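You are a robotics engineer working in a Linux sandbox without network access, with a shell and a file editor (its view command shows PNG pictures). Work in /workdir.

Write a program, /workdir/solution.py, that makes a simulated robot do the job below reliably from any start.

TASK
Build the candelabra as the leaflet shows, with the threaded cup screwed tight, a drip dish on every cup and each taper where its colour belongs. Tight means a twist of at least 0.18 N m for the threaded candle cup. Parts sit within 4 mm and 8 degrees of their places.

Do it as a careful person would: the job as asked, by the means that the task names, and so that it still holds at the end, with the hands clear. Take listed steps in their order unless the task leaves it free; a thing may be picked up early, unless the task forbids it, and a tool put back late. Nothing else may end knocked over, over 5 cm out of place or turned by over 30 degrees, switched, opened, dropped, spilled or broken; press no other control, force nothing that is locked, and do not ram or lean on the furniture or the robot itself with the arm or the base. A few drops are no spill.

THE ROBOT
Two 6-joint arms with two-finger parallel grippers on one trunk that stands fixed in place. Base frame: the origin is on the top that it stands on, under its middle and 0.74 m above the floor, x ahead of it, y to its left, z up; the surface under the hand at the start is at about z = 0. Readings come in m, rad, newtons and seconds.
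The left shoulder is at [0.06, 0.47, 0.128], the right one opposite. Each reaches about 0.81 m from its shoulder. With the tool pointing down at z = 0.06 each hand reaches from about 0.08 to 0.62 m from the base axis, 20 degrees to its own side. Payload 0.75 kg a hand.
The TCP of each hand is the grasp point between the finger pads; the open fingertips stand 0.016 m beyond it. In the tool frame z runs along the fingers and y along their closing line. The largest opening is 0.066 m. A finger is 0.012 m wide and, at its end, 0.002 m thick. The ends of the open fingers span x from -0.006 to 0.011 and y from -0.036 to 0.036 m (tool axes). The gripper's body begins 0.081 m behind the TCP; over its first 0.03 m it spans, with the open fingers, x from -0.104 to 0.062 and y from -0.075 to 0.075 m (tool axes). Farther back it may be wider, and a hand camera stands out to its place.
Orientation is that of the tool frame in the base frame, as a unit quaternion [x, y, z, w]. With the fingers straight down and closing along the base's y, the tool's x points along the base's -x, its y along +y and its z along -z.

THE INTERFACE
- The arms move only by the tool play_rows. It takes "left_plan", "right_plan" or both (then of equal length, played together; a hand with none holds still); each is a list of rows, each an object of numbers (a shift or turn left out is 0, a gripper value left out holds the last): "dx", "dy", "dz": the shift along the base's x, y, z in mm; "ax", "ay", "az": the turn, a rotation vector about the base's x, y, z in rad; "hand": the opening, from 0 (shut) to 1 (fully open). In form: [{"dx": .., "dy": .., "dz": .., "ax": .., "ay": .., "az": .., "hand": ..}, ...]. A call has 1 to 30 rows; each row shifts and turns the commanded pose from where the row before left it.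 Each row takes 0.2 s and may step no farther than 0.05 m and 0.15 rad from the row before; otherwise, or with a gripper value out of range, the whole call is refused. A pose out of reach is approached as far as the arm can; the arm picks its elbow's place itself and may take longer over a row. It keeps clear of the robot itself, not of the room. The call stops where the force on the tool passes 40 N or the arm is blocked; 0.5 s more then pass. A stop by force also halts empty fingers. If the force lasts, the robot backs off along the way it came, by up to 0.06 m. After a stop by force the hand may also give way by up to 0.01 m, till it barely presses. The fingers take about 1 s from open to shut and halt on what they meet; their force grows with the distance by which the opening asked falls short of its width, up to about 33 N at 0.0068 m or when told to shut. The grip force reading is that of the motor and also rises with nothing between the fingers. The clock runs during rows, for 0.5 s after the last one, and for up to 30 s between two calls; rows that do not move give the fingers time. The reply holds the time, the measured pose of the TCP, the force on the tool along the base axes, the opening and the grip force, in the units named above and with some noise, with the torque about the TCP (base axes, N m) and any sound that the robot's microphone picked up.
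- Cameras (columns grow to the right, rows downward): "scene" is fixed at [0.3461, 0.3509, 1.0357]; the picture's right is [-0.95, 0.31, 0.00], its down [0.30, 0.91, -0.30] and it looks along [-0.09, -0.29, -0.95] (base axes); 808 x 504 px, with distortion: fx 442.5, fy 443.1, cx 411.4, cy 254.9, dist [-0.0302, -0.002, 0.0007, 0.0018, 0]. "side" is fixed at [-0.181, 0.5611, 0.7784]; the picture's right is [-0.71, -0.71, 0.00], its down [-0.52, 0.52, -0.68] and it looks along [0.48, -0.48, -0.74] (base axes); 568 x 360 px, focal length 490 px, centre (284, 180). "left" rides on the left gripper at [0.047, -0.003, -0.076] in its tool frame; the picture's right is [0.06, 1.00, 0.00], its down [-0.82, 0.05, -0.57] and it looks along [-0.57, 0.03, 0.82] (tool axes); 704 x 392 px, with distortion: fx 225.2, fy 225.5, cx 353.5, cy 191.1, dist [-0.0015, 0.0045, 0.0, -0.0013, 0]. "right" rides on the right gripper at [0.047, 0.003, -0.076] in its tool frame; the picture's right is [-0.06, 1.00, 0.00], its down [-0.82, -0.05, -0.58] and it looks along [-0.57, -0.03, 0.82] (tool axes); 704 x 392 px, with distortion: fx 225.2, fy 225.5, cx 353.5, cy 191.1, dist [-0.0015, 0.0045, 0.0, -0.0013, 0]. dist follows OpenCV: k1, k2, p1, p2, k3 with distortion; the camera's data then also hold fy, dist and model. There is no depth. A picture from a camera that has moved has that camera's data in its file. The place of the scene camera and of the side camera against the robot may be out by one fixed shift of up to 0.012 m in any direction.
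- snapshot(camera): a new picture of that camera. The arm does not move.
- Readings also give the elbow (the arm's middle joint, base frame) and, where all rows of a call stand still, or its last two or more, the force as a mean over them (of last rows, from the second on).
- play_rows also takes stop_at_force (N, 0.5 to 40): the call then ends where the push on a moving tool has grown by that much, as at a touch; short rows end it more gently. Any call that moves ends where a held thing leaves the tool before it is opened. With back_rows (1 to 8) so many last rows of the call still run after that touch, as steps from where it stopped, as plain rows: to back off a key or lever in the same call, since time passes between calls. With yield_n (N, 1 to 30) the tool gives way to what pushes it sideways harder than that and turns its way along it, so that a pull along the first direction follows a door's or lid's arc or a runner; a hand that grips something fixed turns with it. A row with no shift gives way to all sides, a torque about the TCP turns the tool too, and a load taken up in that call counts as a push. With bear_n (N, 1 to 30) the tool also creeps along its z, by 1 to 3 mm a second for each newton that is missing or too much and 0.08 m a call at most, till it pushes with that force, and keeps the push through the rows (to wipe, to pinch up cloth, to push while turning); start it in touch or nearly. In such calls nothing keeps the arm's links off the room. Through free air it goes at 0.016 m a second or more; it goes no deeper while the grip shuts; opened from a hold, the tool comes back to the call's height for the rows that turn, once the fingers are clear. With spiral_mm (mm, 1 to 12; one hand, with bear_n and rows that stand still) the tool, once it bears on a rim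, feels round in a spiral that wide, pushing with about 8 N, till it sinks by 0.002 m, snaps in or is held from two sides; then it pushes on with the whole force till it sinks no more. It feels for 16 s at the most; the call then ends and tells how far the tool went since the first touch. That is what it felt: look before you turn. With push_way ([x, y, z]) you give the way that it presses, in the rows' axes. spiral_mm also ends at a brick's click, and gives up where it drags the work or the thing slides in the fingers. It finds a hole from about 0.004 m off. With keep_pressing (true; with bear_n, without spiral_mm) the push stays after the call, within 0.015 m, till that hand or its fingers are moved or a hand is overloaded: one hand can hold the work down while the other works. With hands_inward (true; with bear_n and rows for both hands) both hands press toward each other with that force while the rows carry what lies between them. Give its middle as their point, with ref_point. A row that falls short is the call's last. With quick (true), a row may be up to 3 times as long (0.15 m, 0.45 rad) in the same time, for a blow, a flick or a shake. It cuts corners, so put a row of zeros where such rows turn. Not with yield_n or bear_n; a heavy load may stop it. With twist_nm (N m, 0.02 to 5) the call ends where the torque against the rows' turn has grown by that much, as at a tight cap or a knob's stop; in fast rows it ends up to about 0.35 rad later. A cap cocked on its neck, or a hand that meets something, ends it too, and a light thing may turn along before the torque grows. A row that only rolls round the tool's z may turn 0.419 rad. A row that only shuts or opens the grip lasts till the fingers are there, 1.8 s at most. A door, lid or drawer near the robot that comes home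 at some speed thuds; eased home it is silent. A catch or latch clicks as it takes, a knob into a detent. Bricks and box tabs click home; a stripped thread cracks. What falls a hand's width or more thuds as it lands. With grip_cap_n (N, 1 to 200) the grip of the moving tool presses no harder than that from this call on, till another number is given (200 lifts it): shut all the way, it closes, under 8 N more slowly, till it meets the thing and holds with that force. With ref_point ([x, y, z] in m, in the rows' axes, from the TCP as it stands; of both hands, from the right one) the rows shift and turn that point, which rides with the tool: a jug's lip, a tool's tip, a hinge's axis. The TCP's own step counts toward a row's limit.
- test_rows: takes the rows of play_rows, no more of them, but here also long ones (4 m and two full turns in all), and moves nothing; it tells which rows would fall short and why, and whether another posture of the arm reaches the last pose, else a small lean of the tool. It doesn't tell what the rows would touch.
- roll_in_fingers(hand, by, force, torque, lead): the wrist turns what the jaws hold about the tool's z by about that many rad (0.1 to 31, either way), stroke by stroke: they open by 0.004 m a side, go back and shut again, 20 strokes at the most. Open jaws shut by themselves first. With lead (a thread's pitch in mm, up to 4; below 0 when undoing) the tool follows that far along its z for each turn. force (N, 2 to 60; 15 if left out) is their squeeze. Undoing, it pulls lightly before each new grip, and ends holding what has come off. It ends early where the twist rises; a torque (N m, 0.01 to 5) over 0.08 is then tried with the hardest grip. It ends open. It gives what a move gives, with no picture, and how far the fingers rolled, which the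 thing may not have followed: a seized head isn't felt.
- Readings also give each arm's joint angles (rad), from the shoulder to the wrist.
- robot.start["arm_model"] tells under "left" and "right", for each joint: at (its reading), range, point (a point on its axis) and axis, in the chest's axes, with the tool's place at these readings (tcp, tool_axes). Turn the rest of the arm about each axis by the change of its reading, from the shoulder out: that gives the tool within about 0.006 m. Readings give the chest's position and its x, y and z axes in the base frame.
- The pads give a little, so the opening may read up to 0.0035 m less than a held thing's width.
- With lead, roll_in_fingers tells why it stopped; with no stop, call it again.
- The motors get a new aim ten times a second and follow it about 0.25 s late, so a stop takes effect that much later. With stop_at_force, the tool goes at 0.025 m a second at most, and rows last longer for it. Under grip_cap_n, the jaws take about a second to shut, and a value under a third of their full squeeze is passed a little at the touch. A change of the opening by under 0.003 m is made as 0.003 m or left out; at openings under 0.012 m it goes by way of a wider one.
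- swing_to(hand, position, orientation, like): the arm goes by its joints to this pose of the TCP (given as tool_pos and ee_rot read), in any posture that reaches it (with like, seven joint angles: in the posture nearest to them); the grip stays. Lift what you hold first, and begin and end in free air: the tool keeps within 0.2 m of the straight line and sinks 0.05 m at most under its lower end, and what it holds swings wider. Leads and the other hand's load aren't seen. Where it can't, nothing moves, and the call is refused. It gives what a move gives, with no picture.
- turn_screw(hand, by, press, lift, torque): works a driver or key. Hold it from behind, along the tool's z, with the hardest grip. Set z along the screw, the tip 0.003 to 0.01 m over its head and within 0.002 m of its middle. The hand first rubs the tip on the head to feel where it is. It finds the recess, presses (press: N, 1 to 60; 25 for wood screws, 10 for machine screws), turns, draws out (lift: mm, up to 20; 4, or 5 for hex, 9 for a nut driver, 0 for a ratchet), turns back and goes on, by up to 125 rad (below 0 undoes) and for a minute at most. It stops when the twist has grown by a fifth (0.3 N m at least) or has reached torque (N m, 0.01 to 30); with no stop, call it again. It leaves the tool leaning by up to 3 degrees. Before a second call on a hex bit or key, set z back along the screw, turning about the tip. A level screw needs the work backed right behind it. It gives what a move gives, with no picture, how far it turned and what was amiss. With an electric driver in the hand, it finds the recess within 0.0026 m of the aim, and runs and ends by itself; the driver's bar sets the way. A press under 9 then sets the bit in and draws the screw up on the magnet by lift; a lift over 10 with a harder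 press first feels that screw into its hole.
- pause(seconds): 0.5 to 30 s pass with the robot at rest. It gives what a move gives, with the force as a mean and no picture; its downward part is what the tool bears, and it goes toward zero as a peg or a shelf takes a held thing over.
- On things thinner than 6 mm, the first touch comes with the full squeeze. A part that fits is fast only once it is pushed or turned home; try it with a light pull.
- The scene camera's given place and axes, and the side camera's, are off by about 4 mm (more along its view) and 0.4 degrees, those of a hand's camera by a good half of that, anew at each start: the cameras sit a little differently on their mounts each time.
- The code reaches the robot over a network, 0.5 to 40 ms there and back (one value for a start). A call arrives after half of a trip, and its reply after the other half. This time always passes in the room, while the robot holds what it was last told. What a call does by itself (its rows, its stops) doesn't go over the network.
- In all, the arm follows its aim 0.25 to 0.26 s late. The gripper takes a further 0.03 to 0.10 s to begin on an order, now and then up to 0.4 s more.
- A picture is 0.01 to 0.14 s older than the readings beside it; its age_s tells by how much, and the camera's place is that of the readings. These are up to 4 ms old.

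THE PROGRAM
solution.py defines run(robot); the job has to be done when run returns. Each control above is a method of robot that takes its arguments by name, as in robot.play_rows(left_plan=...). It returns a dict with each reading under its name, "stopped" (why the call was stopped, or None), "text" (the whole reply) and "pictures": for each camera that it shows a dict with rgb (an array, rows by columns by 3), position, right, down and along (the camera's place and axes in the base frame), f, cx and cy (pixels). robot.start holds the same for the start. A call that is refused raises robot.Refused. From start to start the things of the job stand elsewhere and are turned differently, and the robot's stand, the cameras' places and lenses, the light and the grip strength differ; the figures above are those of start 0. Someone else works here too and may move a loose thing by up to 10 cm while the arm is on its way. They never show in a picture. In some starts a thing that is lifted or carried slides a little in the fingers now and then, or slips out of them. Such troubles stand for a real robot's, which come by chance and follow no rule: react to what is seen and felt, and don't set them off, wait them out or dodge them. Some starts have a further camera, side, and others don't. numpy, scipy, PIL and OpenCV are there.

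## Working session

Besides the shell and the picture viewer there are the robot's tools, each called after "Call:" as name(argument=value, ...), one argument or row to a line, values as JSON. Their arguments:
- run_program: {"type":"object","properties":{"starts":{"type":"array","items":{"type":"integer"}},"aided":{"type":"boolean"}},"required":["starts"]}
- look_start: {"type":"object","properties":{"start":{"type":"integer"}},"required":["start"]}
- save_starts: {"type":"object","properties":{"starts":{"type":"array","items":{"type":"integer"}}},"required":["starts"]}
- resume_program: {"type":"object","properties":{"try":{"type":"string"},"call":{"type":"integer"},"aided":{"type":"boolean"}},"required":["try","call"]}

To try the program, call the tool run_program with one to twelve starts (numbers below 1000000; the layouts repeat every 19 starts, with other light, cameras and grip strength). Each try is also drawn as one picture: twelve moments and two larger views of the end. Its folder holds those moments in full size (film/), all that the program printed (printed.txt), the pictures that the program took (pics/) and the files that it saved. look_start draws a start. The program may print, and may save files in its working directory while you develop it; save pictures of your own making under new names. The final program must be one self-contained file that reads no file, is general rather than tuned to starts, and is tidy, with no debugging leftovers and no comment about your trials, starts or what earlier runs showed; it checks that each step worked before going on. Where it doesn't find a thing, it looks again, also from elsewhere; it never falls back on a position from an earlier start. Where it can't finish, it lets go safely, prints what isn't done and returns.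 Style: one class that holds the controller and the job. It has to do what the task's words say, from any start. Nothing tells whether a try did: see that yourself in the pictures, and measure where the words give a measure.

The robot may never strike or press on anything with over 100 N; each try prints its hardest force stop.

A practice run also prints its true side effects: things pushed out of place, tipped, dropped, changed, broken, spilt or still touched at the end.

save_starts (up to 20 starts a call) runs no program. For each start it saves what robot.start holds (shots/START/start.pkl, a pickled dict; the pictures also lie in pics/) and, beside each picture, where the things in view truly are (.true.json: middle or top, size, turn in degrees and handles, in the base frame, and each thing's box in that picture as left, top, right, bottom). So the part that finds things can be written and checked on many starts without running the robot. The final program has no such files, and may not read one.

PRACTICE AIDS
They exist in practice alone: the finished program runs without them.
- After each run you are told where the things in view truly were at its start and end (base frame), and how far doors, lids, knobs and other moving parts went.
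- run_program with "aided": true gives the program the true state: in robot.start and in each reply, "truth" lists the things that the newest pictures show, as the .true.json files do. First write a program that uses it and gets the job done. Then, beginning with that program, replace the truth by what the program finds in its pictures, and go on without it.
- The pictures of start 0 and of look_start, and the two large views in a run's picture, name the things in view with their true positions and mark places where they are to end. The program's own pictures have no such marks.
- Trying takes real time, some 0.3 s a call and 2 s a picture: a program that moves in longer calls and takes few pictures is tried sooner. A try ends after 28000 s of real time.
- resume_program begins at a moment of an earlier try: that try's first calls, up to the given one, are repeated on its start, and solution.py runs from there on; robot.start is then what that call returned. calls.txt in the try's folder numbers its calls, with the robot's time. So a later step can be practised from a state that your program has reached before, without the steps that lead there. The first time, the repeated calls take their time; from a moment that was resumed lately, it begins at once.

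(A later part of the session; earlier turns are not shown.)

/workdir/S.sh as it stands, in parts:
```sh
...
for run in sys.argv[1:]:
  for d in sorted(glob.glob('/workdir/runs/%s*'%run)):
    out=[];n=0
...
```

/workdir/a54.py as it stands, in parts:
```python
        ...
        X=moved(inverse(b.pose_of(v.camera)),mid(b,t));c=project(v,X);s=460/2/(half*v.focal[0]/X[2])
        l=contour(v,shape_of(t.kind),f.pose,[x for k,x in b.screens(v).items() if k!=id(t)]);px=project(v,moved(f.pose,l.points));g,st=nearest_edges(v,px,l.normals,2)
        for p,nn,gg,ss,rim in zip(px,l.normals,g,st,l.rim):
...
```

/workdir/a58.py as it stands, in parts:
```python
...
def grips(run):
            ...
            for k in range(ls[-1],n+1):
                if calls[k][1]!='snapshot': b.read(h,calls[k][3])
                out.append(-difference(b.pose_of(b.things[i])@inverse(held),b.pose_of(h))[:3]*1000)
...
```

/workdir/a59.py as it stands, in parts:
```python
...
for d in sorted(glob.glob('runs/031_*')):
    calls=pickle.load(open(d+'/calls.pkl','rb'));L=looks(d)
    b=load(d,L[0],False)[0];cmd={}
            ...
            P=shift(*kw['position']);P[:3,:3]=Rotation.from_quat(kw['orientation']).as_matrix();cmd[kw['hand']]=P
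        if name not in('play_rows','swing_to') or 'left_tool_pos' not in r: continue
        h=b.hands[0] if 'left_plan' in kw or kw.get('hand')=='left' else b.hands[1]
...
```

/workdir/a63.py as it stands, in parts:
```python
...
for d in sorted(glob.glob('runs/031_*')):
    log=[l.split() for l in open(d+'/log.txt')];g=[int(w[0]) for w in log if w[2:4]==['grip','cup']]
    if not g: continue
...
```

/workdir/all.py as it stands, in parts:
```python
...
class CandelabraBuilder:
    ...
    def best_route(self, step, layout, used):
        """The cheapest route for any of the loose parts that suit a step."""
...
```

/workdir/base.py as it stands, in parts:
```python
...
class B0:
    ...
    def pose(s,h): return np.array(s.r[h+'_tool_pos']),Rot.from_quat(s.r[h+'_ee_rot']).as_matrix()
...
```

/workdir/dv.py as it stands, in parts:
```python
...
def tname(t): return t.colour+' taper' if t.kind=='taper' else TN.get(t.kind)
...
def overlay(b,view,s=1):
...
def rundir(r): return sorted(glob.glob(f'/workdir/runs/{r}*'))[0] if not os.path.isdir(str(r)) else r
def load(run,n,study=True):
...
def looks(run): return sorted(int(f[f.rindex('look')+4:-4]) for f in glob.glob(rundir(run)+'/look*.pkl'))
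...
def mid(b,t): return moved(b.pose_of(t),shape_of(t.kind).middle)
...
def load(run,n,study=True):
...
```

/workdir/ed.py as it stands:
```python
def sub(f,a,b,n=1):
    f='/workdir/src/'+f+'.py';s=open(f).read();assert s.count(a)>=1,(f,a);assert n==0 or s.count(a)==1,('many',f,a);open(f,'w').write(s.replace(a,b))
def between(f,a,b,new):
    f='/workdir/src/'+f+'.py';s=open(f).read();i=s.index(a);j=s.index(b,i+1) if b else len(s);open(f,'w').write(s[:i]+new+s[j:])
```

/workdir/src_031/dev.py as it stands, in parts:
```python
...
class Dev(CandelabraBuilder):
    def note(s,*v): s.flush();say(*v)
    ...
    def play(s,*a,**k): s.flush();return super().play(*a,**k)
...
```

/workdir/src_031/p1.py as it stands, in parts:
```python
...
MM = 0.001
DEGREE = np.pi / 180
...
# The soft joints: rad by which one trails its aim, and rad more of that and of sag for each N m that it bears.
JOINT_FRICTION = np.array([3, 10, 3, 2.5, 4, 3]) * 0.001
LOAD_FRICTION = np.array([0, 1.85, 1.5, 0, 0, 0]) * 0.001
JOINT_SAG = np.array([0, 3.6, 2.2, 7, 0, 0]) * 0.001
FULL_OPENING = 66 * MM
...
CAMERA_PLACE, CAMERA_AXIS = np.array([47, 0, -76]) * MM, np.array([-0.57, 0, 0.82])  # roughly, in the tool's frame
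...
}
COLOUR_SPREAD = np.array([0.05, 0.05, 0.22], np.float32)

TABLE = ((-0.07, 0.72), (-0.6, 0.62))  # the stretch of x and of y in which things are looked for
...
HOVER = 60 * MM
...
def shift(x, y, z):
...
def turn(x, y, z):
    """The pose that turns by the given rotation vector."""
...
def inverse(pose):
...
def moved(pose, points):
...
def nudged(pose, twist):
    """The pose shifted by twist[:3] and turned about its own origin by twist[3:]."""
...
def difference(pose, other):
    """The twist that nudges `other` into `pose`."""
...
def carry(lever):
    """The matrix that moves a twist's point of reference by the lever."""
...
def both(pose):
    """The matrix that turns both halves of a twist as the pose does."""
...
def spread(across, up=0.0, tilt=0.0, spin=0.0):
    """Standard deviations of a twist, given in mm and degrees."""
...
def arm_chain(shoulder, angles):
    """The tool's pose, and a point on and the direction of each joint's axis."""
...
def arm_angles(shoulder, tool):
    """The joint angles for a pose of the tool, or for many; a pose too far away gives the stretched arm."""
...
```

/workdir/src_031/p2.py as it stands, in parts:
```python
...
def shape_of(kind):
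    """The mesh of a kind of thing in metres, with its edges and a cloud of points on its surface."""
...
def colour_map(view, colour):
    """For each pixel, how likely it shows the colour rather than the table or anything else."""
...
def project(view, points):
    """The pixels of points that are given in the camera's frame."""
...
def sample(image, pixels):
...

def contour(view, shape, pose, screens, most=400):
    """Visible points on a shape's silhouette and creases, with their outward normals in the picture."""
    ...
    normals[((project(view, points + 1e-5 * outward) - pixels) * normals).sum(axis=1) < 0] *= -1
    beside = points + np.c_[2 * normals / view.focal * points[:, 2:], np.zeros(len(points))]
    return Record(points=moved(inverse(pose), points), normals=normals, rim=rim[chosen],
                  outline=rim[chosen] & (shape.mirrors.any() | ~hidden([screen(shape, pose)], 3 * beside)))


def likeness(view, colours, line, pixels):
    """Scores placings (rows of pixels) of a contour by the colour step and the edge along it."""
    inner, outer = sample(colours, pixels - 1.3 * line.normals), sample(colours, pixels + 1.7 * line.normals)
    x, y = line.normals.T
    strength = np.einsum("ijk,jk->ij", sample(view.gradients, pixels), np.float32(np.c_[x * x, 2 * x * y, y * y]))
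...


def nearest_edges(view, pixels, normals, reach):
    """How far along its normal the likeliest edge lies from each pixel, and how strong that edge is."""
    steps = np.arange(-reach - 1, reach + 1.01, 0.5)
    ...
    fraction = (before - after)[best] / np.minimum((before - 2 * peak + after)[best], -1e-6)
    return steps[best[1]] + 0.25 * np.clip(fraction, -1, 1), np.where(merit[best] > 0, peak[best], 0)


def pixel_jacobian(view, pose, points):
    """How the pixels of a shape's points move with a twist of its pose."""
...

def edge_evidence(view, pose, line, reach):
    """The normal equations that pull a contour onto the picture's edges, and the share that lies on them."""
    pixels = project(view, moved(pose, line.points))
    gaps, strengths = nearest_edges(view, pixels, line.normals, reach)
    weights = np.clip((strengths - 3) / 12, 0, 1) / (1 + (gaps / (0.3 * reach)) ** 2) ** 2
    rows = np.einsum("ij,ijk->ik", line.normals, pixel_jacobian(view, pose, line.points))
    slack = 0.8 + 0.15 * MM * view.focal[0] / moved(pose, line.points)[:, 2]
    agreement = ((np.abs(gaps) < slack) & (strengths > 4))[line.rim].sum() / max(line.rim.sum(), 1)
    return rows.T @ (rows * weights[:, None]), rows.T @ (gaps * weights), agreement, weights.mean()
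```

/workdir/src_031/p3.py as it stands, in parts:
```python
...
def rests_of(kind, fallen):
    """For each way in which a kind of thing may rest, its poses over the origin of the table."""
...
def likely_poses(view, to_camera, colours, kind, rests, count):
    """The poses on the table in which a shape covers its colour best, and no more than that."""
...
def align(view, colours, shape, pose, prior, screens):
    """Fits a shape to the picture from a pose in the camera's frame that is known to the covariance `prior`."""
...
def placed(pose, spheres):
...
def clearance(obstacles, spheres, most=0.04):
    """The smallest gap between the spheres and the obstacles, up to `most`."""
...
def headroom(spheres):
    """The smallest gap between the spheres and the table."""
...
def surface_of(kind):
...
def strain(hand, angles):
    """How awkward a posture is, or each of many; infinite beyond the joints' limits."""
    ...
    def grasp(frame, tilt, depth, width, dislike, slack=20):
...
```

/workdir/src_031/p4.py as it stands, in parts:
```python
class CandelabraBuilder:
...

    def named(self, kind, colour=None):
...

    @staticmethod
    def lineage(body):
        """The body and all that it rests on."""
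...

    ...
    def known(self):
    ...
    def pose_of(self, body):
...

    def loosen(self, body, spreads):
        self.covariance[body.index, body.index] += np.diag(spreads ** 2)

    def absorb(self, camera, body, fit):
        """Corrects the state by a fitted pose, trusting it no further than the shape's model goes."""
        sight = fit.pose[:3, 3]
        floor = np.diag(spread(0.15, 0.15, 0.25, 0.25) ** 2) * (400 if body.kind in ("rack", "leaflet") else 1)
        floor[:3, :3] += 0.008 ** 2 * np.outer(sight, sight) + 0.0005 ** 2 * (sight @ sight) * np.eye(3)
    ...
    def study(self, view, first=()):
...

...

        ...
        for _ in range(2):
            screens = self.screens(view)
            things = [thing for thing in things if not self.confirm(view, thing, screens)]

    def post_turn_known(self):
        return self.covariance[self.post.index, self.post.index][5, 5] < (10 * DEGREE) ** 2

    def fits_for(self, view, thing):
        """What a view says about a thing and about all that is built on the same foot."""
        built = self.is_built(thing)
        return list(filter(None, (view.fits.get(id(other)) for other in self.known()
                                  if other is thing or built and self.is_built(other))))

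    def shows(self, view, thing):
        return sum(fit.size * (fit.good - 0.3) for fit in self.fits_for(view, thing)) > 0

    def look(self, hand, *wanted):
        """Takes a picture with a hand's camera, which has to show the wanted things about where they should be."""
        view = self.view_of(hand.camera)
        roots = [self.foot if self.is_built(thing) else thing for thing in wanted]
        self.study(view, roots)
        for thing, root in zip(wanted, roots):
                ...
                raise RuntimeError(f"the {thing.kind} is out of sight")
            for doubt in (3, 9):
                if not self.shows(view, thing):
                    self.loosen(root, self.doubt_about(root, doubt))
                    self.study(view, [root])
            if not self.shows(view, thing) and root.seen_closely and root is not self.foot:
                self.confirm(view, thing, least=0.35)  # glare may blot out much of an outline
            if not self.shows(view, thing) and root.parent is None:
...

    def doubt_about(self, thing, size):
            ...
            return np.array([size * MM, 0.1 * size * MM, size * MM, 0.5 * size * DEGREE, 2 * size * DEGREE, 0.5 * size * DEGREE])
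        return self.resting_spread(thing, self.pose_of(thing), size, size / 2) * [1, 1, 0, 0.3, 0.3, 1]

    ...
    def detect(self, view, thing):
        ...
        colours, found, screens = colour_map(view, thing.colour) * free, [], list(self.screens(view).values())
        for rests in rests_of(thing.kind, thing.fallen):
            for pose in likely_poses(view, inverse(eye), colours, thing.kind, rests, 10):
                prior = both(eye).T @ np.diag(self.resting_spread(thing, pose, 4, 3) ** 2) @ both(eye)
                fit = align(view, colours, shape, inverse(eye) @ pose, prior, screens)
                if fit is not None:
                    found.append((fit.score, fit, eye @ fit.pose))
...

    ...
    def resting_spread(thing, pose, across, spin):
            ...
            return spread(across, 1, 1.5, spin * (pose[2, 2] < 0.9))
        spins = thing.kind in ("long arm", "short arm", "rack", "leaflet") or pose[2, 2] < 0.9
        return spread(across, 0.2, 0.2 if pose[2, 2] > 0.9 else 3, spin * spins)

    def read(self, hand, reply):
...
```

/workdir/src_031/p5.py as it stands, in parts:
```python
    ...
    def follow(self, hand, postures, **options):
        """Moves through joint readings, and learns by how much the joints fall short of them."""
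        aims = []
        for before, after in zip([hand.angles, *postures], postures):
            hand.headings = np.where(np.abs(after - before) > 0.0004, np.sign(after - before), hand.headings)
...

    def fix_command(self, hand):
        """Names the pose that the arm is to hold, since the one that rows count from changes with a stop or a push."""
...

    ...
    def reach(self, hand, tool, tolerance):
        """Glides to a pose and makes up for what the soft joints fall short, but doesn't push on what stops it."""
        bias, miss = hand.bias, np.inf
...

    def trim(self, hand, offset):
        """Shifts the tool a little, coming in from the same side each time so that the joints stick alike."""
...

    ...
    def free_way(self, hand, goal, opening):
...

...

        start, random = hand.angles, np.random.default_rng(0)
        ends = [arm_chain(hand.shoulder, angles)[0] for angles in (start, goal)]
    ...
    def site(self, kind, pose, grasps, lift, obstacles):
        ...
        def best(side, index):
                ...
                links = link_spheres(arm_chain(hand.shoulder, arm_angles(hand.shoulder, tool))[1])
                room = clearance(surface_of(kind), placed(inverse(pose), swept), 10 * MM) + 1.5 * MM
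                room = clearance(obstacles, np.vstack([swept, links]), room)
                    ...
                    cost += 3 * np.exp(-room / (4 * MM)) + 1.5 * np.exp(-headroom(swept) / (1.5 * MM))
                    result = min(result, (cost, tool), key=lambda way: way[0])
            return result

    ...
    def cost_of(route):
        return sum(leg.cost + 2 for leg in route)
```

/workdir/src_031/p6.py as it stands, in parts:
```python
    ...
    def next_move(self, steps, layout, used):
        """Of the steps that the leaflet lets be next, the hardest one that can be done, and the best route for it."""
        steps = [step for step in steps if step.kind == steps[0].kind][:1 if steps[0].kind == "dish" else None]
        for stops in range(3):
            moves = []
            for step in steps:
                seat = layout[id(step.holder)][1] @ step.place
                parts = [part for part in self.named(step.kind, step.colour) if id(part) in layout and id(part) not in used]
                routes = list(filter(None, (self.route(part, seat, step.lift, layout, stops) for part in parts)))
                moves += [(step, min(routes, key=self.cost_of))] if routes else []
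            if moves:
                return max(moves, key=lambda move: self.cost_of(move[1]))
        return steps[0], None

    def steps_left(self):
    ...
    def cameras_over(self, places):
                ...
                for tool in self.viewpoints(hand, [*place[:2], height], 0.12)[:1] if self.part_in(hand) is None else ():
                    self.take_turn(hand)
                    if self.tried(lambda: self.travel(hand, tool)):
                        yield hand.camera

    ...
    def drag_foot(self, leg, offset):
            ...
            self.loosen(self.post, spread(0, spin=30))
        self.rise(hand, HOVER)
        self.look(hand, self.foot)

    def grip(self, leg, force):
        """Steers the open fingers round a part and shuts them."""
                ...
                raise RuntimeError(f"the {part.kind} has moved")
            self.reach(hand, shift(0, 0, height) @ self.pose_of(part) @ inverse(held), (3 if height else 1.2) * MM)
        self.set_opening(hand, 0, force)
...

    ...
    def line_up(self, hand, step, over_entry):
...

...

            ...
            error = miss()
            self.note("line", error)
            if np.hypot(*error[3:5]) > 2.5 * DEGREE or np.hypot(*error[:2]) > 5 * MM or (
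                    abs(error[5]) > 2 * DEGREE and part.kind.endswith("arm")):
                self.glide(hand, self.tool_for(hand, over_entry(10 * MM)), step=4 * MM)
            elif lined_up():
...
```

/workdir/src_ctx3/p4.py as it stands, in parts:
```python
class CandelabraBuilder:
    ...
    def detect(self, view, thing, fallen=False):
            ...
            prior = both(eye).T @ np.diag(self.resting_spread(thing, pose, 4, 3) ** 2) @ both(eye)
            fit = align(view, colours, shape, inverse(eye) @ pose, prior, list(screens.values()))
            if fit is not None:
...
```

View /workdir/v/z.png

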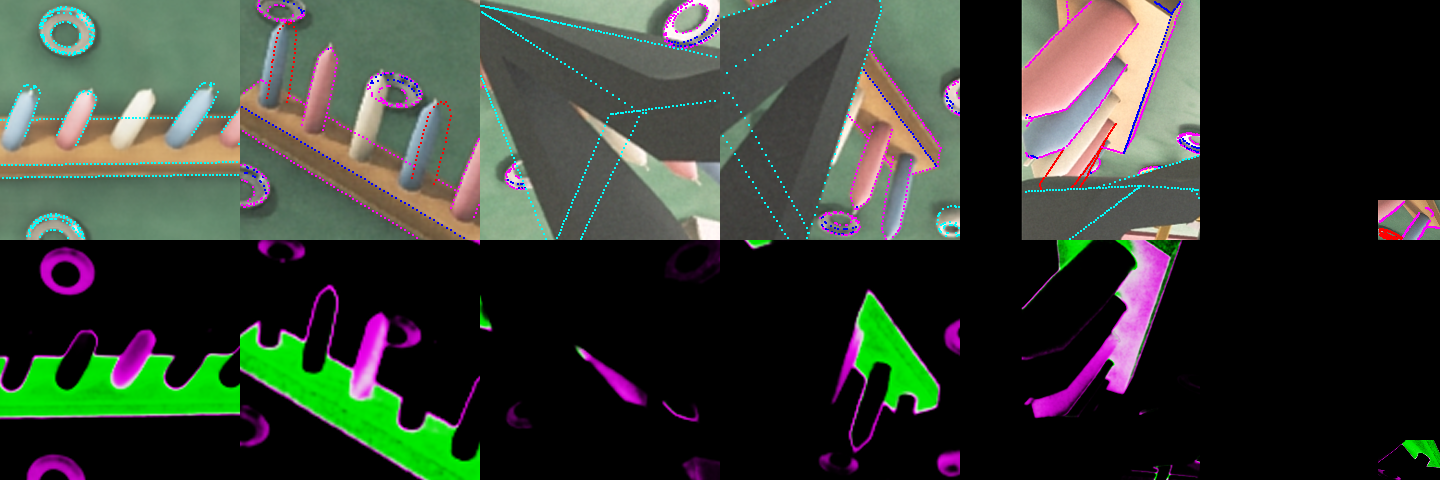

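```bash
cd /workdir && python - <<'E'
from dv import *
import dv
b,v=load('031_start11',6);b.claim(v,.62)
t=b.named('taper','cream')[0]
print(b.mirages,[(x.kind,np.round(mid(b,x)*1000).tolist()) for x in b.known() if x.kind in('leaflet','rack','bead','dish')])
print([(round(s,2),round(f.agreement,2),np.round(P[:3,3]*1000).tolist()) for s,f,P in b.detect(v,t)])
cm=colour_map(v,'cream')
print([np.round(P[:3,3]*1000).tolist() for P in likely_poses(v,inverse(b.pose_of(v.camera)),cm,'taper',rests_of('taper',False)[0],10)])
cv2.imwrite('v/z.png',np.hstack([overlay(b,v),np.uint8(np.dstack([cm]*3)*255)]))
E
```

```text
[] [('leaflet', [582.0, 386.0, 126.0]), ('bead', [387.0, 127.0, 12.0]), ('rack', [359.0, -128.0, 15.0]), ('dish', [181.0, -209.0, 5.0]), ('dish', [155.0, -123.0, 5.0]), ('dish', [531.0, 70.0, 6.0]), ('dish', [489.0, -96.0, 5.0]), ('dish', [267.0, -59.0, 6.0])]
[(np.float64(0.19), np.float64(0.13), [683.0, 162.0, 8.0]), (np.float64(0.09), np.float64(0.02), [683.0, 15.0, 8.0]), (np.float64(0.08), np.float64(0.02), [683.0, 33.0, 8.0]), (np.float64(0.06), np.float64(0.05), [683.0, 49.0, 8.0]), (np.float64(0.04), np.float64(0.05), [683.0, 66.0, 8.0]), (np.float64(0.04), np.float64(0.0), [683.0, 126.0, 8.0]), (np.float64(0.04), np.float64(0.07), [680.0, 81.0, 8.0]), (np.float64(0.03), np.float64(0.04), [683.0, 111.0, 8.0]), (np.float64(0.03), np.float64(0.0), [683.0, 96.0, 8.0]), (np.float64(0.02), np.float64(0.0), [683.0, 150.0, 8.0])]
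[[683.0, 150.0, 8.0], [683.0, 135.0, 8.0], [683.0, 117.0, 8.0], [683.0, 102.0, 8.0], [683.0, 66.0, 8.0], [680.0, 87.0, 8.0], [683.0, 48.0, 8.0], [683.0, 33.0, 8.0], [683.0, 15.0, 8.0], [659.0, -519.0, 8.0]]
```

View /workdir/v/z.png

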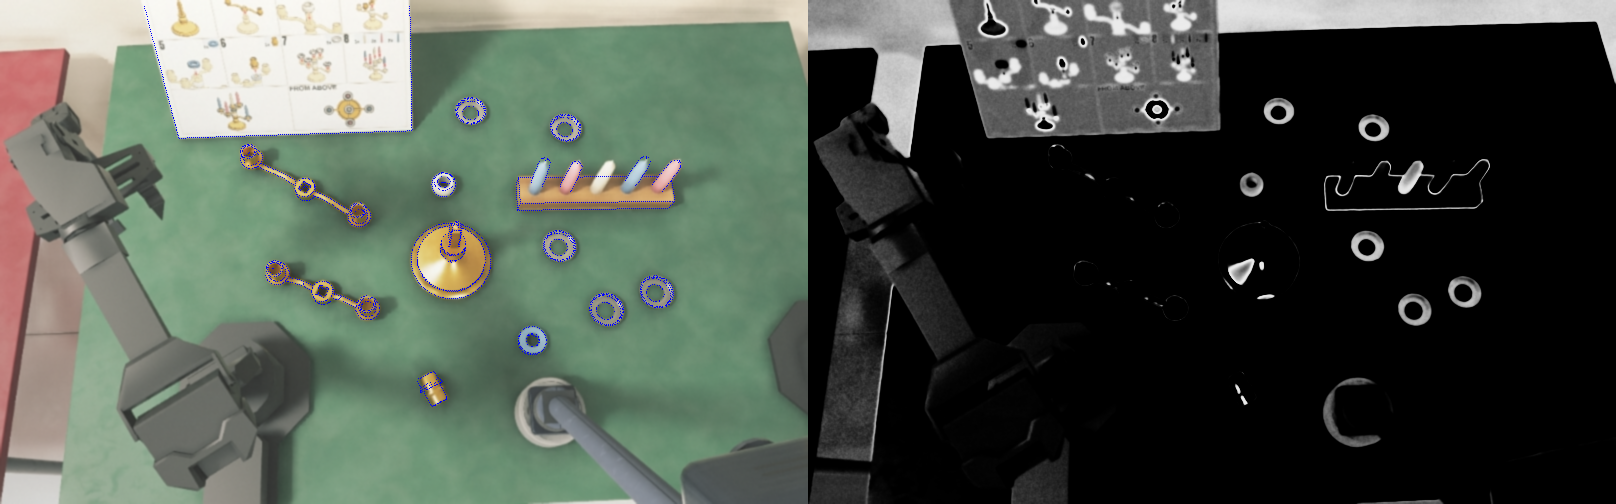

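```bash
cd /workdir && cat > a66.py <<'E'
from dv import *
import sys
# replay the looks from a taper's pick to its first lowering; errors of the held taper against its holder
class Fake:
    def __init__(s,run): s.run=run
    def snapshot(s,camera):
        d,cam,pic,T=pickle.load(open(f'{rundir(s.run)}/look{s.n:03d}.pkl','rb'));pic['rgb']=cv2.imdecode(pic['rgb'],-1);s.T=T;return {'pictures':{camera:pic}}
def replay(run,g,e):
    calls={c[0]:c for c in pickle.load(open(rundir(run)+'/calls.pkl','rb'))};L=[n for n in looks(run) if g<n<e][:4]
    b,v=load(run,L[0],False);h=v.camera.parent;part=b.part_in(h);b.robot=Fake(run);out=[]
    if len(L)<3: return None
    b2=load(run,L[1],False)[0];step=b2.part_in(b2.hands[h.name=='right']).step
    if step is None: return None
    step=b.steps[[s is step for s in b2.steps].index(True)]
    for n in range(L[0],L[-1]+1):
        if calls[n][1]!='snapshot':
            if 'left_tool_pos' in calls[n][3]: b.read(h,calls[n][3])
            continue
        b.robot.n=n
        if n==L[1]: b.loosen(part,b.doubt_about(part,.7));b.loosen(b.foot,spread(1.5))
        try: v=b.look(h,*([part] if n==L[0] else [part,step.holder]))
        except RuntimeError as x: out.append('X');continue
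        f=v.fits[id(part)];out.append('%s%.0f'%('+' if f.good else '!',f.agreement*100))
    T=b.robot.T;tp=min([t for t in T if t['name']==tname(part)],key=lambda t:np.linalg.norm(mid(b,part)-t['centre']),default=None)
    th=[t for t in T if t['name']==tname(step.holder)] or None
    if not tp or not th: return ' '.join(out),None
    err=(mid(b,part)-mid(b,step.holder)-(np.array(tp['centre'])-th[0]['centre']))*1000
    return ' '.join(out),np.r_[err,np.degrees(np.arccos(b.pose_of(part)[2,2]))-tp['tilt'],np.degrees(np.arccos(-b.pose_of(h)[2,2]))]
E=[]
for d in sorted(sum([glob.glob('runs/%s*'%r) for r in sys.argv[1].split(',')],[])):
    log=[l.split() for l in open(d+'/log.txt')]
    for i,w in enumerate(log):
        if w[2:4]==['grip','taper']:
            e=next((int(x[0]) for x in log[i:] if x[2:3] in(['down'],['leg'])),0)
            r=replay(d,int(w[0]),e) if e else None
            if r and r[1] is not None:
                E.append(r[1])
                if len(sys.argv)>2 or '!' in r[0] or np.abs(r[1][:4]).max()>2.2: print(d[14:],w[0],r[0],np.round(r[1],1))
E=np.array(E);print(len(E),'rms',np.sqrt((E[:,:4]**2).mean(0)),'med',np.median(np.abs(E[:,:4]),0))
E
time python a66.py 031
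```

```text
0 540 +76 +87 +92 +89 [-1.4  1.5  3.4 -3.  43.5]
1 467 +83 +93 +93 +95 [ 0.7  2.4  1.4 -2.  43.5]
12 515 +96 +93 +93 +90 [ 1.7  2.3  0.9 -1.2 48.6]
4 470 +86 +91 +92 +92 [ 0.6  3.5  2.2 -3.5 42.5]
4 505 +38 !34 +67 +62 [ 0.3 -2.4 12.4 -3.8 62.8]
8 646 +98 +93 +92 +95 [ 0.  -0.7  3.2 -1.4 27.6]
35 rms [0.69 1.4  2.47 1.36] med [0.41 0.85 0.91 0.5 ]
real	0m46.148s
user	1m15.600s
sys	0m0.542s
```

```bash
cd /workdir && cat > e_6.py <<'E'
from ed import *
# near outlines are judged in coarser steps
sub('p2','''    beside = points + np.c_[2 * normals / view.focal * points[:, 2:], np.zeros(len(points))]
    return Record(points=moved(inverse(pose), points), normals=normals, rim=rim[chosen],
''','''    beside = points + np.c_[2 * normals / view.focal * points[:, 2:], np.zeros(len(points))]
    grain = np.maximum(FINEST_STEP * view.focal[0] / points[:, 2], 1)
    return Record(points=moved(inverse(pose), points), normals=normals, grain=grain, rim=rim[chosen],
''')
sub('p2','''    inner, outer = sample(colours, pixels - 1.3 * line.normals), sample(colours, pixels + 1.7 * line.normals)
''','''    inner, outer = (sample(colours, pixels + side * line.grain[:, None] * line.normals) for side in (-1.3, 1.7))
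''')
between('p2','def edge_evidence',None,'''def edge_evidence(view, pose, line, reach):
    """The normal equations that pull a contour onto the picture's edges, and the share that lies on them."""
    points, grain = moved(pose, line.points), line.grain[:, None]
    gaps, strengths, glare = nearest_edges(view, project(view, points), grain * line.normals, reach)
    weights = np.clip((strengths - 3) / 12, 0, 1) / (1 + (gaps / (0.3 * reach)) ** 2) ** 2
    rows = np.einsum("ij,ijk->ik", line.normals / grain, pixel_jacobian(view, pose, line.points))
    slack = 0.8 + 0.15 * MM * view.focal[0] / points[:, 2] / line.grain + glare
    agreement = ((np.abs(gaps) < slack) & (strengths > 4))[line.rim].sum() / max(line.rim.sum(), 1)
    return rows.T @ (rows * weights[:, None]), rows.T @ (gaps * weights), agreement, weights.mean()


''')
sub('p2','''"""How far along its normal the likeliest edge lies from each pixel, and how strong that edge is."""''','''"""How far along its normal the likeliest edge lies from each pixel, its strength, and whether glare blurs it."""''')
sub('p2','''    return steps[best[1]] + 0.25 * np.clip(fraction, -1, 1), np.where(merit[best] > 0, peak[best], 0)
''','''    return (steps[best[1]] + 0.25 * np.clip(fraction, -1, 1), np.where(merit[best] > 0, peak[best], 0),
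            profile.min(axis=2).max(axis=1) > 225)
''')
sub('p1','COLOUR_SPREAD = np','''FINEST_STEP = 0.4 * MM  # outlines so near that a pixel is finer than this are judged in coarser steps
COLOUR_SPREAD = np''')
E
cp -r src src_032pre; python e_6.py; sed -i 's/g,st=nearest_edges/g,st,_=nearest_edges/' a54.py; time python a66.py 031; python a54.py 031_start6:204:cup:45 031_start6:221:cup:45 031_start6:207:cup:45
```

```text
0 540 +82 +87 +92 +92 [-1.5  0.9  3.3 -3.  43.6]
1 467 +88 +94 +94 +95 [ 0.7  2.3  1.4 -2.  43.4]
12 515 +98 +96 +95 +93 [ 1.5  2.3  1.  -1.2 48.6]
4 470 +87 +96 +97 +92 [ 0.6  3.5  2.3 -3.6 42.5]
4 505 +44 +58 +59 +57 [ 1.8 10.8 17.  -1.5 62.8]
8 646 +98 +93 +92 +96 [ 0.1 -0.7  3.2 -1.4 27.6]
35 rms [0.75 2.27 3.15 1.23] med [0.42 0.91 0.97 0.62]
031_start6:204:cup:45 agr 0.50 sup 0.20 col 0.33 tab 0.00 score 0.51 False 203
031_start6:221:cup:45 agr 0.50 sup 0.23 col 0.41 tab 0.00 score 0.59 False 206
031_start6:207:cup:45 agr 0.38 sup 0.14 col 0.32 tab 0.00 score 0.45 False 236
real	0m46.585s
user	1m15.947s
sys	0m0.400s
```

```bash
cd /workdir && cat > a67.py <<'E'
from dv import *
import sys
# full-picture edge detail for the held part, with the prior in green
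ims=[]
for a in sys.argv[1:]:
    run,n=a.split(':');b,v=load(run,int(n),False);h=v.camera.parent;t=b.part_in(h);P0=b.seen_from(v.camera,t)[0];b.study(v,[t]);f=v.fits[id(t)]
    S=[x for k,x in b.screens(v).items() if k!=id(t)];s=2;im=cv2.resize(v.rgb[:,:,::-1],None,fx=s,fy=s,interpolation=cv2.INTER_CUBIC);im=np.uint8(255*(im/255)**.75)
    l=contour(v,shape_of(t.kind),P0,S)
    for p in project(v,moved(P0,l.points)): cv2.circle(im,tuple(map(int,(p+.5)*s)),1,(0,255,0),-1)
    l=contour(v,shape_of(t.kind),f.pose,S);px=project(v,moved(f.pose,l.points));g,st,_=nearest_edges(v,px,l.normals*l.grain[:,None],2)
    for p,nn,gg,ss in zip(px,l.normals*l.grain[:,None],g,st):
        q=tuple(map(int,(p+.5)*s));cv2.circle(im,q,1,(255,0,255) if ss>4 else (0,0,0),-1)
        if ss>4: cv2.line(im,q,tuple(map(int,(p+gg*nn+.5)*s)),(0,255,255),1)
    T=[x for x in v.truth if x['name']==tname(t)];print(a,'%.2f'%f.agreement,np.round(difference(f.pose,P0)*[1e3,1e3,1e3,57,57,57],1),mid(b,t)*1000,np.degrees(np.arccos(b.pose_of(t)[2,2])),[(x['centre'],x['tilt']) for x in T],h.gap)
    ims.append(im[:,530:880])
cv2.imwrite('v/z.png',np.hstack(ims))
E
python a67.py 031_start4:507 031_start4:510 031_start4:472 031_start0:542;python a58.py 031_start4 | tail -2; python a40.py 031_start4 501 507
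```

```text
031_start4:507 0.36 [0.1 0.2 1.2 1.7 0.4 2.7] [ 496.74 -251.84  129.54] 0.3670776764039743 [([0.501, -0.251, 0.131], 5), ([0.465, -0.098, 0.068], 0)] 0.0178
031_start4:510 0.30 [ 0.3  1.1 -2.5  2.7 -0.6  0.1] [386.85  73.91 256.7 ] 1.0052308440255262 [([0.387, 0.05, 0.241], 24), ([0.465, -0.098, 0.068], 0)] 0.0178
031_start4:472 0.87 [0.1 1.2 0.1 0.1 0.5 0.3] [ 473.46 -148.81  129.17] 0.5630733759340008 [([0.474, -0.149, 0.128], 1)] 0.0175
031_start0:542 0.82 [-0.2  2.4  0.2  2.4  0.4 -0.6] [ 412.04 -171.76  133.37] 2.5687825202705428 [([0.413, -0.172, 0.132], 0)] 0.0176
rt4 470 tape r 2 (-0.6 -1.2 0.4) (1.4 1.1 0.9) (-0.3 0.6 2.9) (-2.3 -0.6 2.3) 17.50
rt4 505 tape r 2 (-0.1 -0.6 -1.5) (2.7 -0.0 3.5) (3.4 0.6 6.7) (3.6 0.9 7.7) 17.80
502 cmd [ -1.3   3.1 -19.2] got [  0.    0.  -20.5] dq [  1  38  13  16 -28 -35] aim-q [ 3 -6 -1  3 -2  7] F [1.0, 0.3, 2.9]
503 cmd [ 6.7  1.2 27. ] got [3.  0.5 5.5] dq [ 1 -8 -9 -4 -1 10] aim-q [  4 -47  -9   0  -1   5] F [-0.1, 0.0, -3.7]
504 cmd [ 2.8 -0.6  2.8] got [0.7 0.6 3.4] dq [ 2 -7 -1  0 -3  9] aim-q [  0 -41 -16   0   1   2] F [0.2, -0.8, -3.5]
505 cmd [0. 0. 0.] got [0.2 0.3 1. ] dq [ 1 -2 -1 -1 -1  2] aim-q [ -1 -39 -15   1   2   0] F [0.9, -0.1, -0.2]
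506 cmd [-4.6  0.7 65. ] got [-0.7 -0.3 62.5] dq [   0 -100  -70  -71  102  152] aim-q [  2 -42 -17   4   5   5] F [-0.2, 1.2, -4.4]
```

View /workdir/v/z.png

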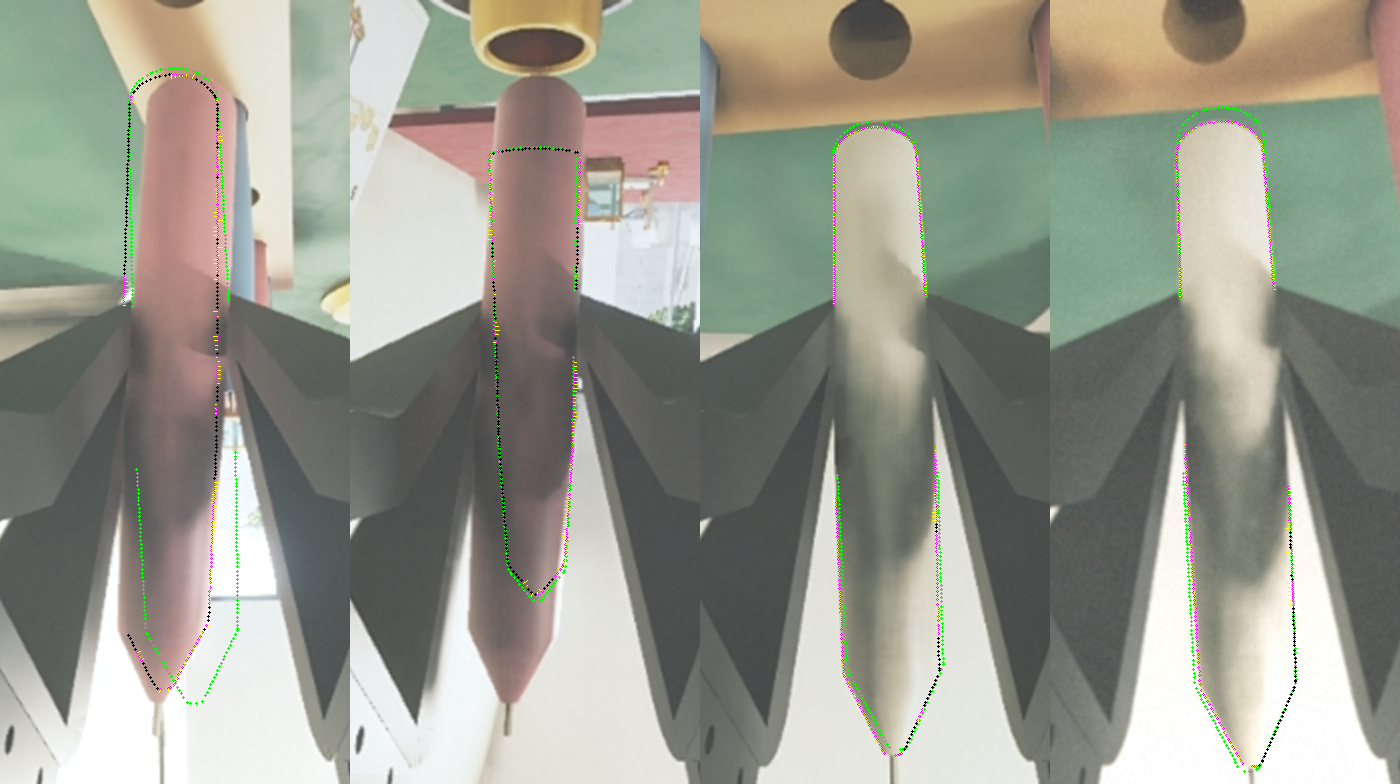

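```bash
cd /workdir && cat > e_7.py <<'E'
from ed import *
sub('p2','gaps, strengths, glare = ','gaps, strengths = ');sub('p2',' / line.grain + glare',' / line.grain')
sub('p2','''each pixel, its strength, and whether glare blurs it."""''','''each pixel, and how strong that edge is."""''')
sub('p2','''    return (steps[best[1]] + 0.25 * np.clip(fraction, -1, 1), np.where(merit[best] > 0, peak[best], 0),
            profile.min(axis=2).max(axis=1) > 225)
''','''    return steps[best[1]] + 0.25 * np.clip(fraction, -1, 1), np.where(merit[best] > 0, peak[best], 0)
''')
sub('p4','''    def loosen(self, body, spreads):
        self.covariance[body.index, body.index] += np.diag(spreads ** 2)
''','''    def loosen(self, body, spreads):
        """Adds doubt about a body's pose; one that is held turns about the fingers."""
        root = np.diag(spreads)
        if body.parent is not None and body.parent.kind == "hand":
            root = carry(body.local[:3, 3]) @ root
        self.covariance[body.index, body.index] += root @ root.T
''')
sub('p4','''            for doubt in (3, 9):
                if not self.shows(view, thing):
                    self.loosen(root, self.doubt_about(root, doubt))
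                    self.study(view, [root])
            if not self.shows(view, thing) and root.seen_closely and root is not self.foot:
                self.confirm''','''            before = self.state.copy(), self.covariance.copy()
            for doubt in (3, 9):
                if not self.shows(view, thing):
                    self.loosen(root, self.doubt_about(root, doubt))
                    self.study(view, [root])
            if not self.shows(view, thing) and root.seen_closely and root is not self.foot:
                self.state, self.covariance = before
                self.confirm''')
sub('p4','''return self.resting_spread(thing, self.pose_of(thing), size, size / 2) * [1, 1, 0, 0.3, 0.3, 1]''',
 '''return self.resting_spread(thing, self.pose_of(thing), size, size / 2) * np.r_[1, 1, [size / 9] * 3, 1]''')
sub('p4','''        spins = thing.kind in ("long arm", "short arm", "rack", "leaflet") or pose[2, 2] < 0.9
        return spread(across, 0.2, 0.2 if pose[2, 2] > 0.9 else 3, spin * spins)
''','''        if pose[2, 2] < 0.9:
            return spread(across, 1.5, 4, spin)
        return spread(across, 0.2, 0.2, spin * (thing.kind in ("long arm", "short arm", "rack", "leaflet")))
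''')
# which way round a lying thing is
sub('p4','''            things = [thing for thing in things if not self.confirm(view, thing, screens)]
''','''            things = [thing for thing in things if not self.confirm(view, thing, screens)]
        for thing in self.known():
            if thing.kind in ("cup", "taper") and thing.parent is None and abs(self.pose_of(thing)[2, 2]) < 0.5:
                self.check_ends(view, thing)

    def check_ends(self, view, thing):
        """Turns the estimate of a lying thing end for end if the view clearly speaks for that."""
        fit, shape = view.fits.get(id(thing)), shape_of(thing.kind)
        if fit is None or fit.size < 40:
            return
        eye, flip = self.pose_of(view.camera), shift(*shape.middle) @ turn(np.pi, 0, 0) @ shift(*-shape.middle)
        spreads = self.resting_spread(thing, self.pose_of(thing), 3, 4)
        others = [faces for key, faces in self.screens(view).items() if key != id(thing)]
        rival = align(view, colour_map(view, thing.colour), shape, fit.pose @ flip,
                      both(eye).T @ np.diag(spreads ** 2) @ both(eye), others)
        if rival is not None and rival.support > fit.support + 0.08 and rival.agreement > 0.4:
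            self.attach(thing, None, eye @ rival.pose, spreads)
            self.confirm(view, thing)
''')
between('p4','''        screens = self.screens(view)
        if thing.kind == "taper":''','''        for rests in rests_of''','''        screens, rack, found = self.screens(view), self.named("rack")[0], []
''')
sub('p4','''        for rests in rests_of(thing.kind, thing.fallen):
            for pose in''','''        for rests in rests_of(thing.kind, thing.fallen):
            in_rack = thing.kind == "taper" and rests[0][2, 2] > 0.9
            colours = colour_map(view, thing.colour) * (thing.kind == "leaflet" or over_table(view, eye))
            colours *= uncovered(view, [faces for key, faces in screens.items() if not (in_rack and key == id(rack))])
            for pose in''')
sub('p4','''inverse(eye) @ pose, prior, screens)''','''inverse(eye) @ pose, prior, list(screens.values()))''')
sub('p2','''def contour(view''','''def uncovered(view, screens):
    """Which pixels no screen covers."""
    free = np.ones(view.size[::-1], np.float32)
    for faces in screens:
        for corners in project(view, np.dstack([faces.flat, np.ones(faces.flat.shape[:2])])):
            cv2.fillConvexPoly(free, np.int32(np.clip(corners, -4000, 4000) * 8), 0, shift=3)
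    return free


def over_table(view, eye):
    """Which pixels have the table behind them."""
    flat = (np.dstack(np.meshgrid(*map(np.arange, view.size))) - view.centre) / view.focal
    rays = flat @ eye[:3, :2].T + eye[:3, 2]
    spots = eye[:2, 3] + rays[..., :2] * eye[2, 3] / np.maximum(-rays[..., 2:], 1e-6)
    low, high = np.transpose(TABLE)
    return ((spots > low) & (spots < high)).all(axis=2)


def contour(view''')
# joints
sub('p1','''JOINT_FRICTION = np.array([3, 10, 3, 2.5, 4, 3]) * 0.001
LOAD_FRICTION = np.array([0, 1.85, 1.5, 0, 0, 0]) * 0.001
''','''JOINT_FRICTION = np.array([3, 9, 3, 2.5, 4, 3]) * 0.001
LOAD_FRICTION = np.array([0, 1.65, 1.5, 0, 0, 0]) * 0.001
LEAST_REVERSAL = np.array([1, 6, 1, 1, 1, 1]) * 0.001  # a joint that is turned back jumps by about this much
''')
between('p5','''        aims = []
        for before, after in zip([hand.angles''','''    def fix_command''','''        aims, farthest = [], hand.angles
        for after in postures:
            turned = (np.abs(after - farthest) > LEAST_REVERSAL) & (np.sign(after - farthest) != hand.headings)
            hand.headings, hand.bias = np.where(turned, np.sign(after - farthest), hand.headings), hand.bias * ~turned
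            farthest = np.where(hand.headings * (after - farthest) > 0, after, farthest)
            aims += [self.aim_for(hand, angles) for angles in ([after] if aims else [hand.angles, after])]
        if self.play(hand, [arm_chain(hand.shoulder, aim)[0] for aim in aims], **options) and not options.get("touching"):
            hand.bias = np.clip(hand.bias + farthest - hand.angles, -0.04, 0.04)

''')
between('p5','''        """Glides to a pose and makes up''','''    def trim''','''        """Comes down to a pose and makes up for what the soft joints fall short, but doesn't push on what stops it."""
        bias, miss = hand.bias, np.inf
        for _ in range(4):
            self.glide(hand, tool)
            tool = shift(0, 0, min((self.pose_of(hand) - tool)[2, 3], 0)) @ tool  # going back up would overshoot
            before, miss = miss, np.linalg.norm((self.pose_of(hand) - tool)[:3, 3])
            if miss < tolerance or miss > max(0.8 * before, 2.5 * MM):
                break
        if miss > tolerance + 2 * MM:
            hand.bias = bias
            self.follow(hand, [hand.angles], touching=True)
        if miss > 6 * MM:
            raise RuntimeError(f"something is in the {hand.name} hand's way")

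''')
sub('p6','(3 if height else 1.2) * MM','(3 if height else 1.8) * MM')
# ways out of tight spots
between('p5','''        start, random = hand.angles, np.random''','''    @staticmethod
    def rows_between''','''        random = np.random.default_rng(len(self.setbacks))
        for tight in (False, True):
            out, back = (self.way_out(hand, end, room, random) if tight else [end] for end in (hand.angles, goal))
            ways, rooms = self.detours(hand, out[-1], back[-1], random), [(room(end[-1]), end[-1]) for end in (out, back)]
            if not tight and min(gap for gap, _ in rooms) < 0.02:
                continue
            for wanted in (0.03, 0.018, 0.01):
                for way in ways:
                    postures = np.vstack([np.linspace(before, after, int(self.rows_between(before, after)) + 2)[1:]
                                          for before, after in zip(way, way[1:])])
                    checks = np.vstack([postures[:-1], (postures + np.vstack([way[0], postures[:-1]])) / 2])
                    if all(room(angles) > min(wanted, *(gap - 3 * MM + 0.004 * self.rows_between(angles, end) for gap, end in rooms))
                           for angles in random.permutation(checks)):
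                        return [*out[1:], *postures, *back[-2::-1]]
        return None

    def way_out(self, hand, angles, room, random):
        """Postures that lead from a tight spot to more room, in small steps."""
        way = [angles]
        while len(way) < 10 and room(way[-1]) < 0.03:
            tool = arm_chain(hand.shoulder, way[-1])[0]
            twists = np.vstack([np.eye(6)[2], random.normal(size=(30, 6))]) * [1, 1, 1, 3, 3, 3]
            steps = [arm_angles(hand.shoulder, nudged(tool, 8 * MM * twist / np.linalg.norm(twist[:3]))) for twist in twists]
            steps = [step for step in steps if strain(hand, step) < np.inf and self.rows_between(way[-1], step) < 1]
            best = max(steps, key=room, default=way[-1])
            if room(best) < room(way[-1]) + 0.5 * MM:
                break
            way.append(best)
        return way

    def detours(self, hand, start, goal, random):
        """Ways between two postures, the shortest first: the straight one, and others by one or two postures."""
        ends = [arm_chain(hand.shoulder, angles)[0] for angles in (start, goal, (start + goal) / 2)]
        ways = [[start, goal]]
        for scale in np.linspace(0.2, 1.0, 120):
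            lifts = random.normal([0, 0, 0.1, 0, 0, 0], [0.07, 0.07, 0.06, 0.15, 0.15, 0.15], (2, 6)) * scale
            vias = [arm_angles(hand.shoulder, nudged(end, lift)) for end, lift in zip(ends, [*lifts, lifts.sum(axis=0)])]
            ways += [[start, *chosen, goal] for chosen in (vias[:1], vias[1:2], vias[2:], vias[:2])
                     if all(strain(hand, via) < np.inf for via in chosen)]
        return sorted(ways, key=lambda way: sum(self.rows_between(*leg) for leg in zip(way, way[1:])))

''')
between('p5','''                room = clearance(surface_of(kind), placed(inverse(pose), swept), 10''','''                    result = min(result''','''                own = clearance(surface_of(kind), placed(inverse(pose), swept), 10 * MM)
                room = clearance(obstacles, np.vstack([swept, links]), 20 * MM) if own > 2.5 * MM else 0
                if room > 3 * MM:
                    sight = moved(tool, np.outer(np.linspace(0.35, 0.8, 6), CAMERA_PLACE))
                    cost += 4 * (obstacles.query(sight, distance_upper_bound=0.01)[0].min() < 7 * MM)
                    cost += [20, 20, 1.5] @ np.exp(-np.array([own / 1.5, room / 3, headroom(swept) / 1.5]) / MM)
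''')
sub('p6','''        for stops in range(3):
            moves = []
            for step in steps:
                seat = layout[id(step.holder)][1] @ step.place
                parts = [part for part in self.named(step.kind, step.colour) if id(part) in layout and id(part) not in used]
                routes = list(filter(None, (self.route(part, seat, step.lift, layout, stops) for part in parts)))
                moves += [(step, min(routes, key=self.cost_of))] if routes else []
            if moves:
                return max(moves, key=lambda move: self.cost_of(move[1]))
        return steps[0], None
''','''        def best_route(step, stops):
            seat = layout[id(step.holder)][1] @ step.place
            parts = [part for part in self.named(step.kind, step.colour) if id(part) in layout and id(part) not in used]
            return min((self.route(part, seat, step.lift, layout, stops) for part in parts), key=self.cost_of, default=None)

        steps = [step for step in steps if step.kind == steps[0].kind][:1 if steps[0].kind == "dish" else None]
        for stops in range(3):
            moves = [(step, route) for step in steps for route in [best_route(step, stops)] if route]
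            if moves:
                step, route = max(moves, key=lambda move: self.cost_of(move[1]))
                if stops < 2 and self.cost_of(route) > 8 + 6 * stops:
                    route = min(route, best_route(step, stops + 1), key=self.cost_of)
                return step, route
        return steps[0], None
''')
sub('p6','''route for it."""
        steps = [step for step in steps if step.kind == steps[0].kind][:1 if steps[0].kind == "dish" else None]
''','''route for it."""
''')
sub('p5','''        return sum(leg.cost + 2 for leg in route)''','''        return sum(leg.cost + (4 if leg.part.kind == "taper" and not leg.seating else 2) for leg in route) if route else np.inf''')
sub('p6','''        self.rise(hand, HOVER)
        self.look(hand, part)

    def let_go''','''        obstacles, cloud = self.obstacles(self.layout()), moved(self.pose_of(part), shape_of(part.kind).cloud[::3])
        self.rise(hand, max(np.linspace(HOVER, 20 * MM, 5),
                            key=lambda z: min(obstacles.query(cloud + [0, 0, z], distance_upper_bound=0.02)[0].min(), 0.012)))
        self.look(hand, part)

    def let_go''')
sub('p6','''        self.take_turn(hand)
        if step and self.arranged''','''        hand.grasp.pose = inverse(self.pose_of(part)) @ self.pose_of(hand)
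        self.take_turn(hand)
        if step and self.arranged''')
sub('p6','''            self.note("line", error)
''','''            self.note("line", error)
            if np.hypot(*error[3:5]) > 10 * DEGREE:
                raise RuntimeError(f"the {part.kind} has turned in the fingers")
''')
E
python e_7.py; sed -i 's/g,st,_=nearest_edges/g,st=nearest_edges/' a54.py a67.py; time python a66.py 031; python a65.py 031_start10:638 031_start12:609 031_start13:397 031_start4:122 | grep way
```

```text
0 540 +77 +88 +92 +90 [-1.4  1.4  3.5 -3.  43.5]
1 467 +85 +94 +94 +94 [ 0.7  2.3  1.6 -2.2 43.4]
12 515 +98 +94 +92 +92 [ 1.4  2.2  1.4 -1.5 48.6]
4 470 +87 +92 +93 +92 [ 0.5  3.3  2.5 -3.7 42.5]
4 505 +92 +80 +76 +61 [ 0.8  0.   1.2  9.2 62.8]
8 646 +98 +94 +91 +96 [ 0.1 -0.7  3.3 -1.4 27.6]
35 rms [0.7  1.35 1.38 1.97] med [0.47 0.78 0.92 0.57]
  right way 26 0.3s held None
  right way 32 0.4s held None
  left way 24 0.1s held None
  left way 49 1.2s held short arm
real	0m46.409s
user	1m15.287s
sys	0m0.284s
```

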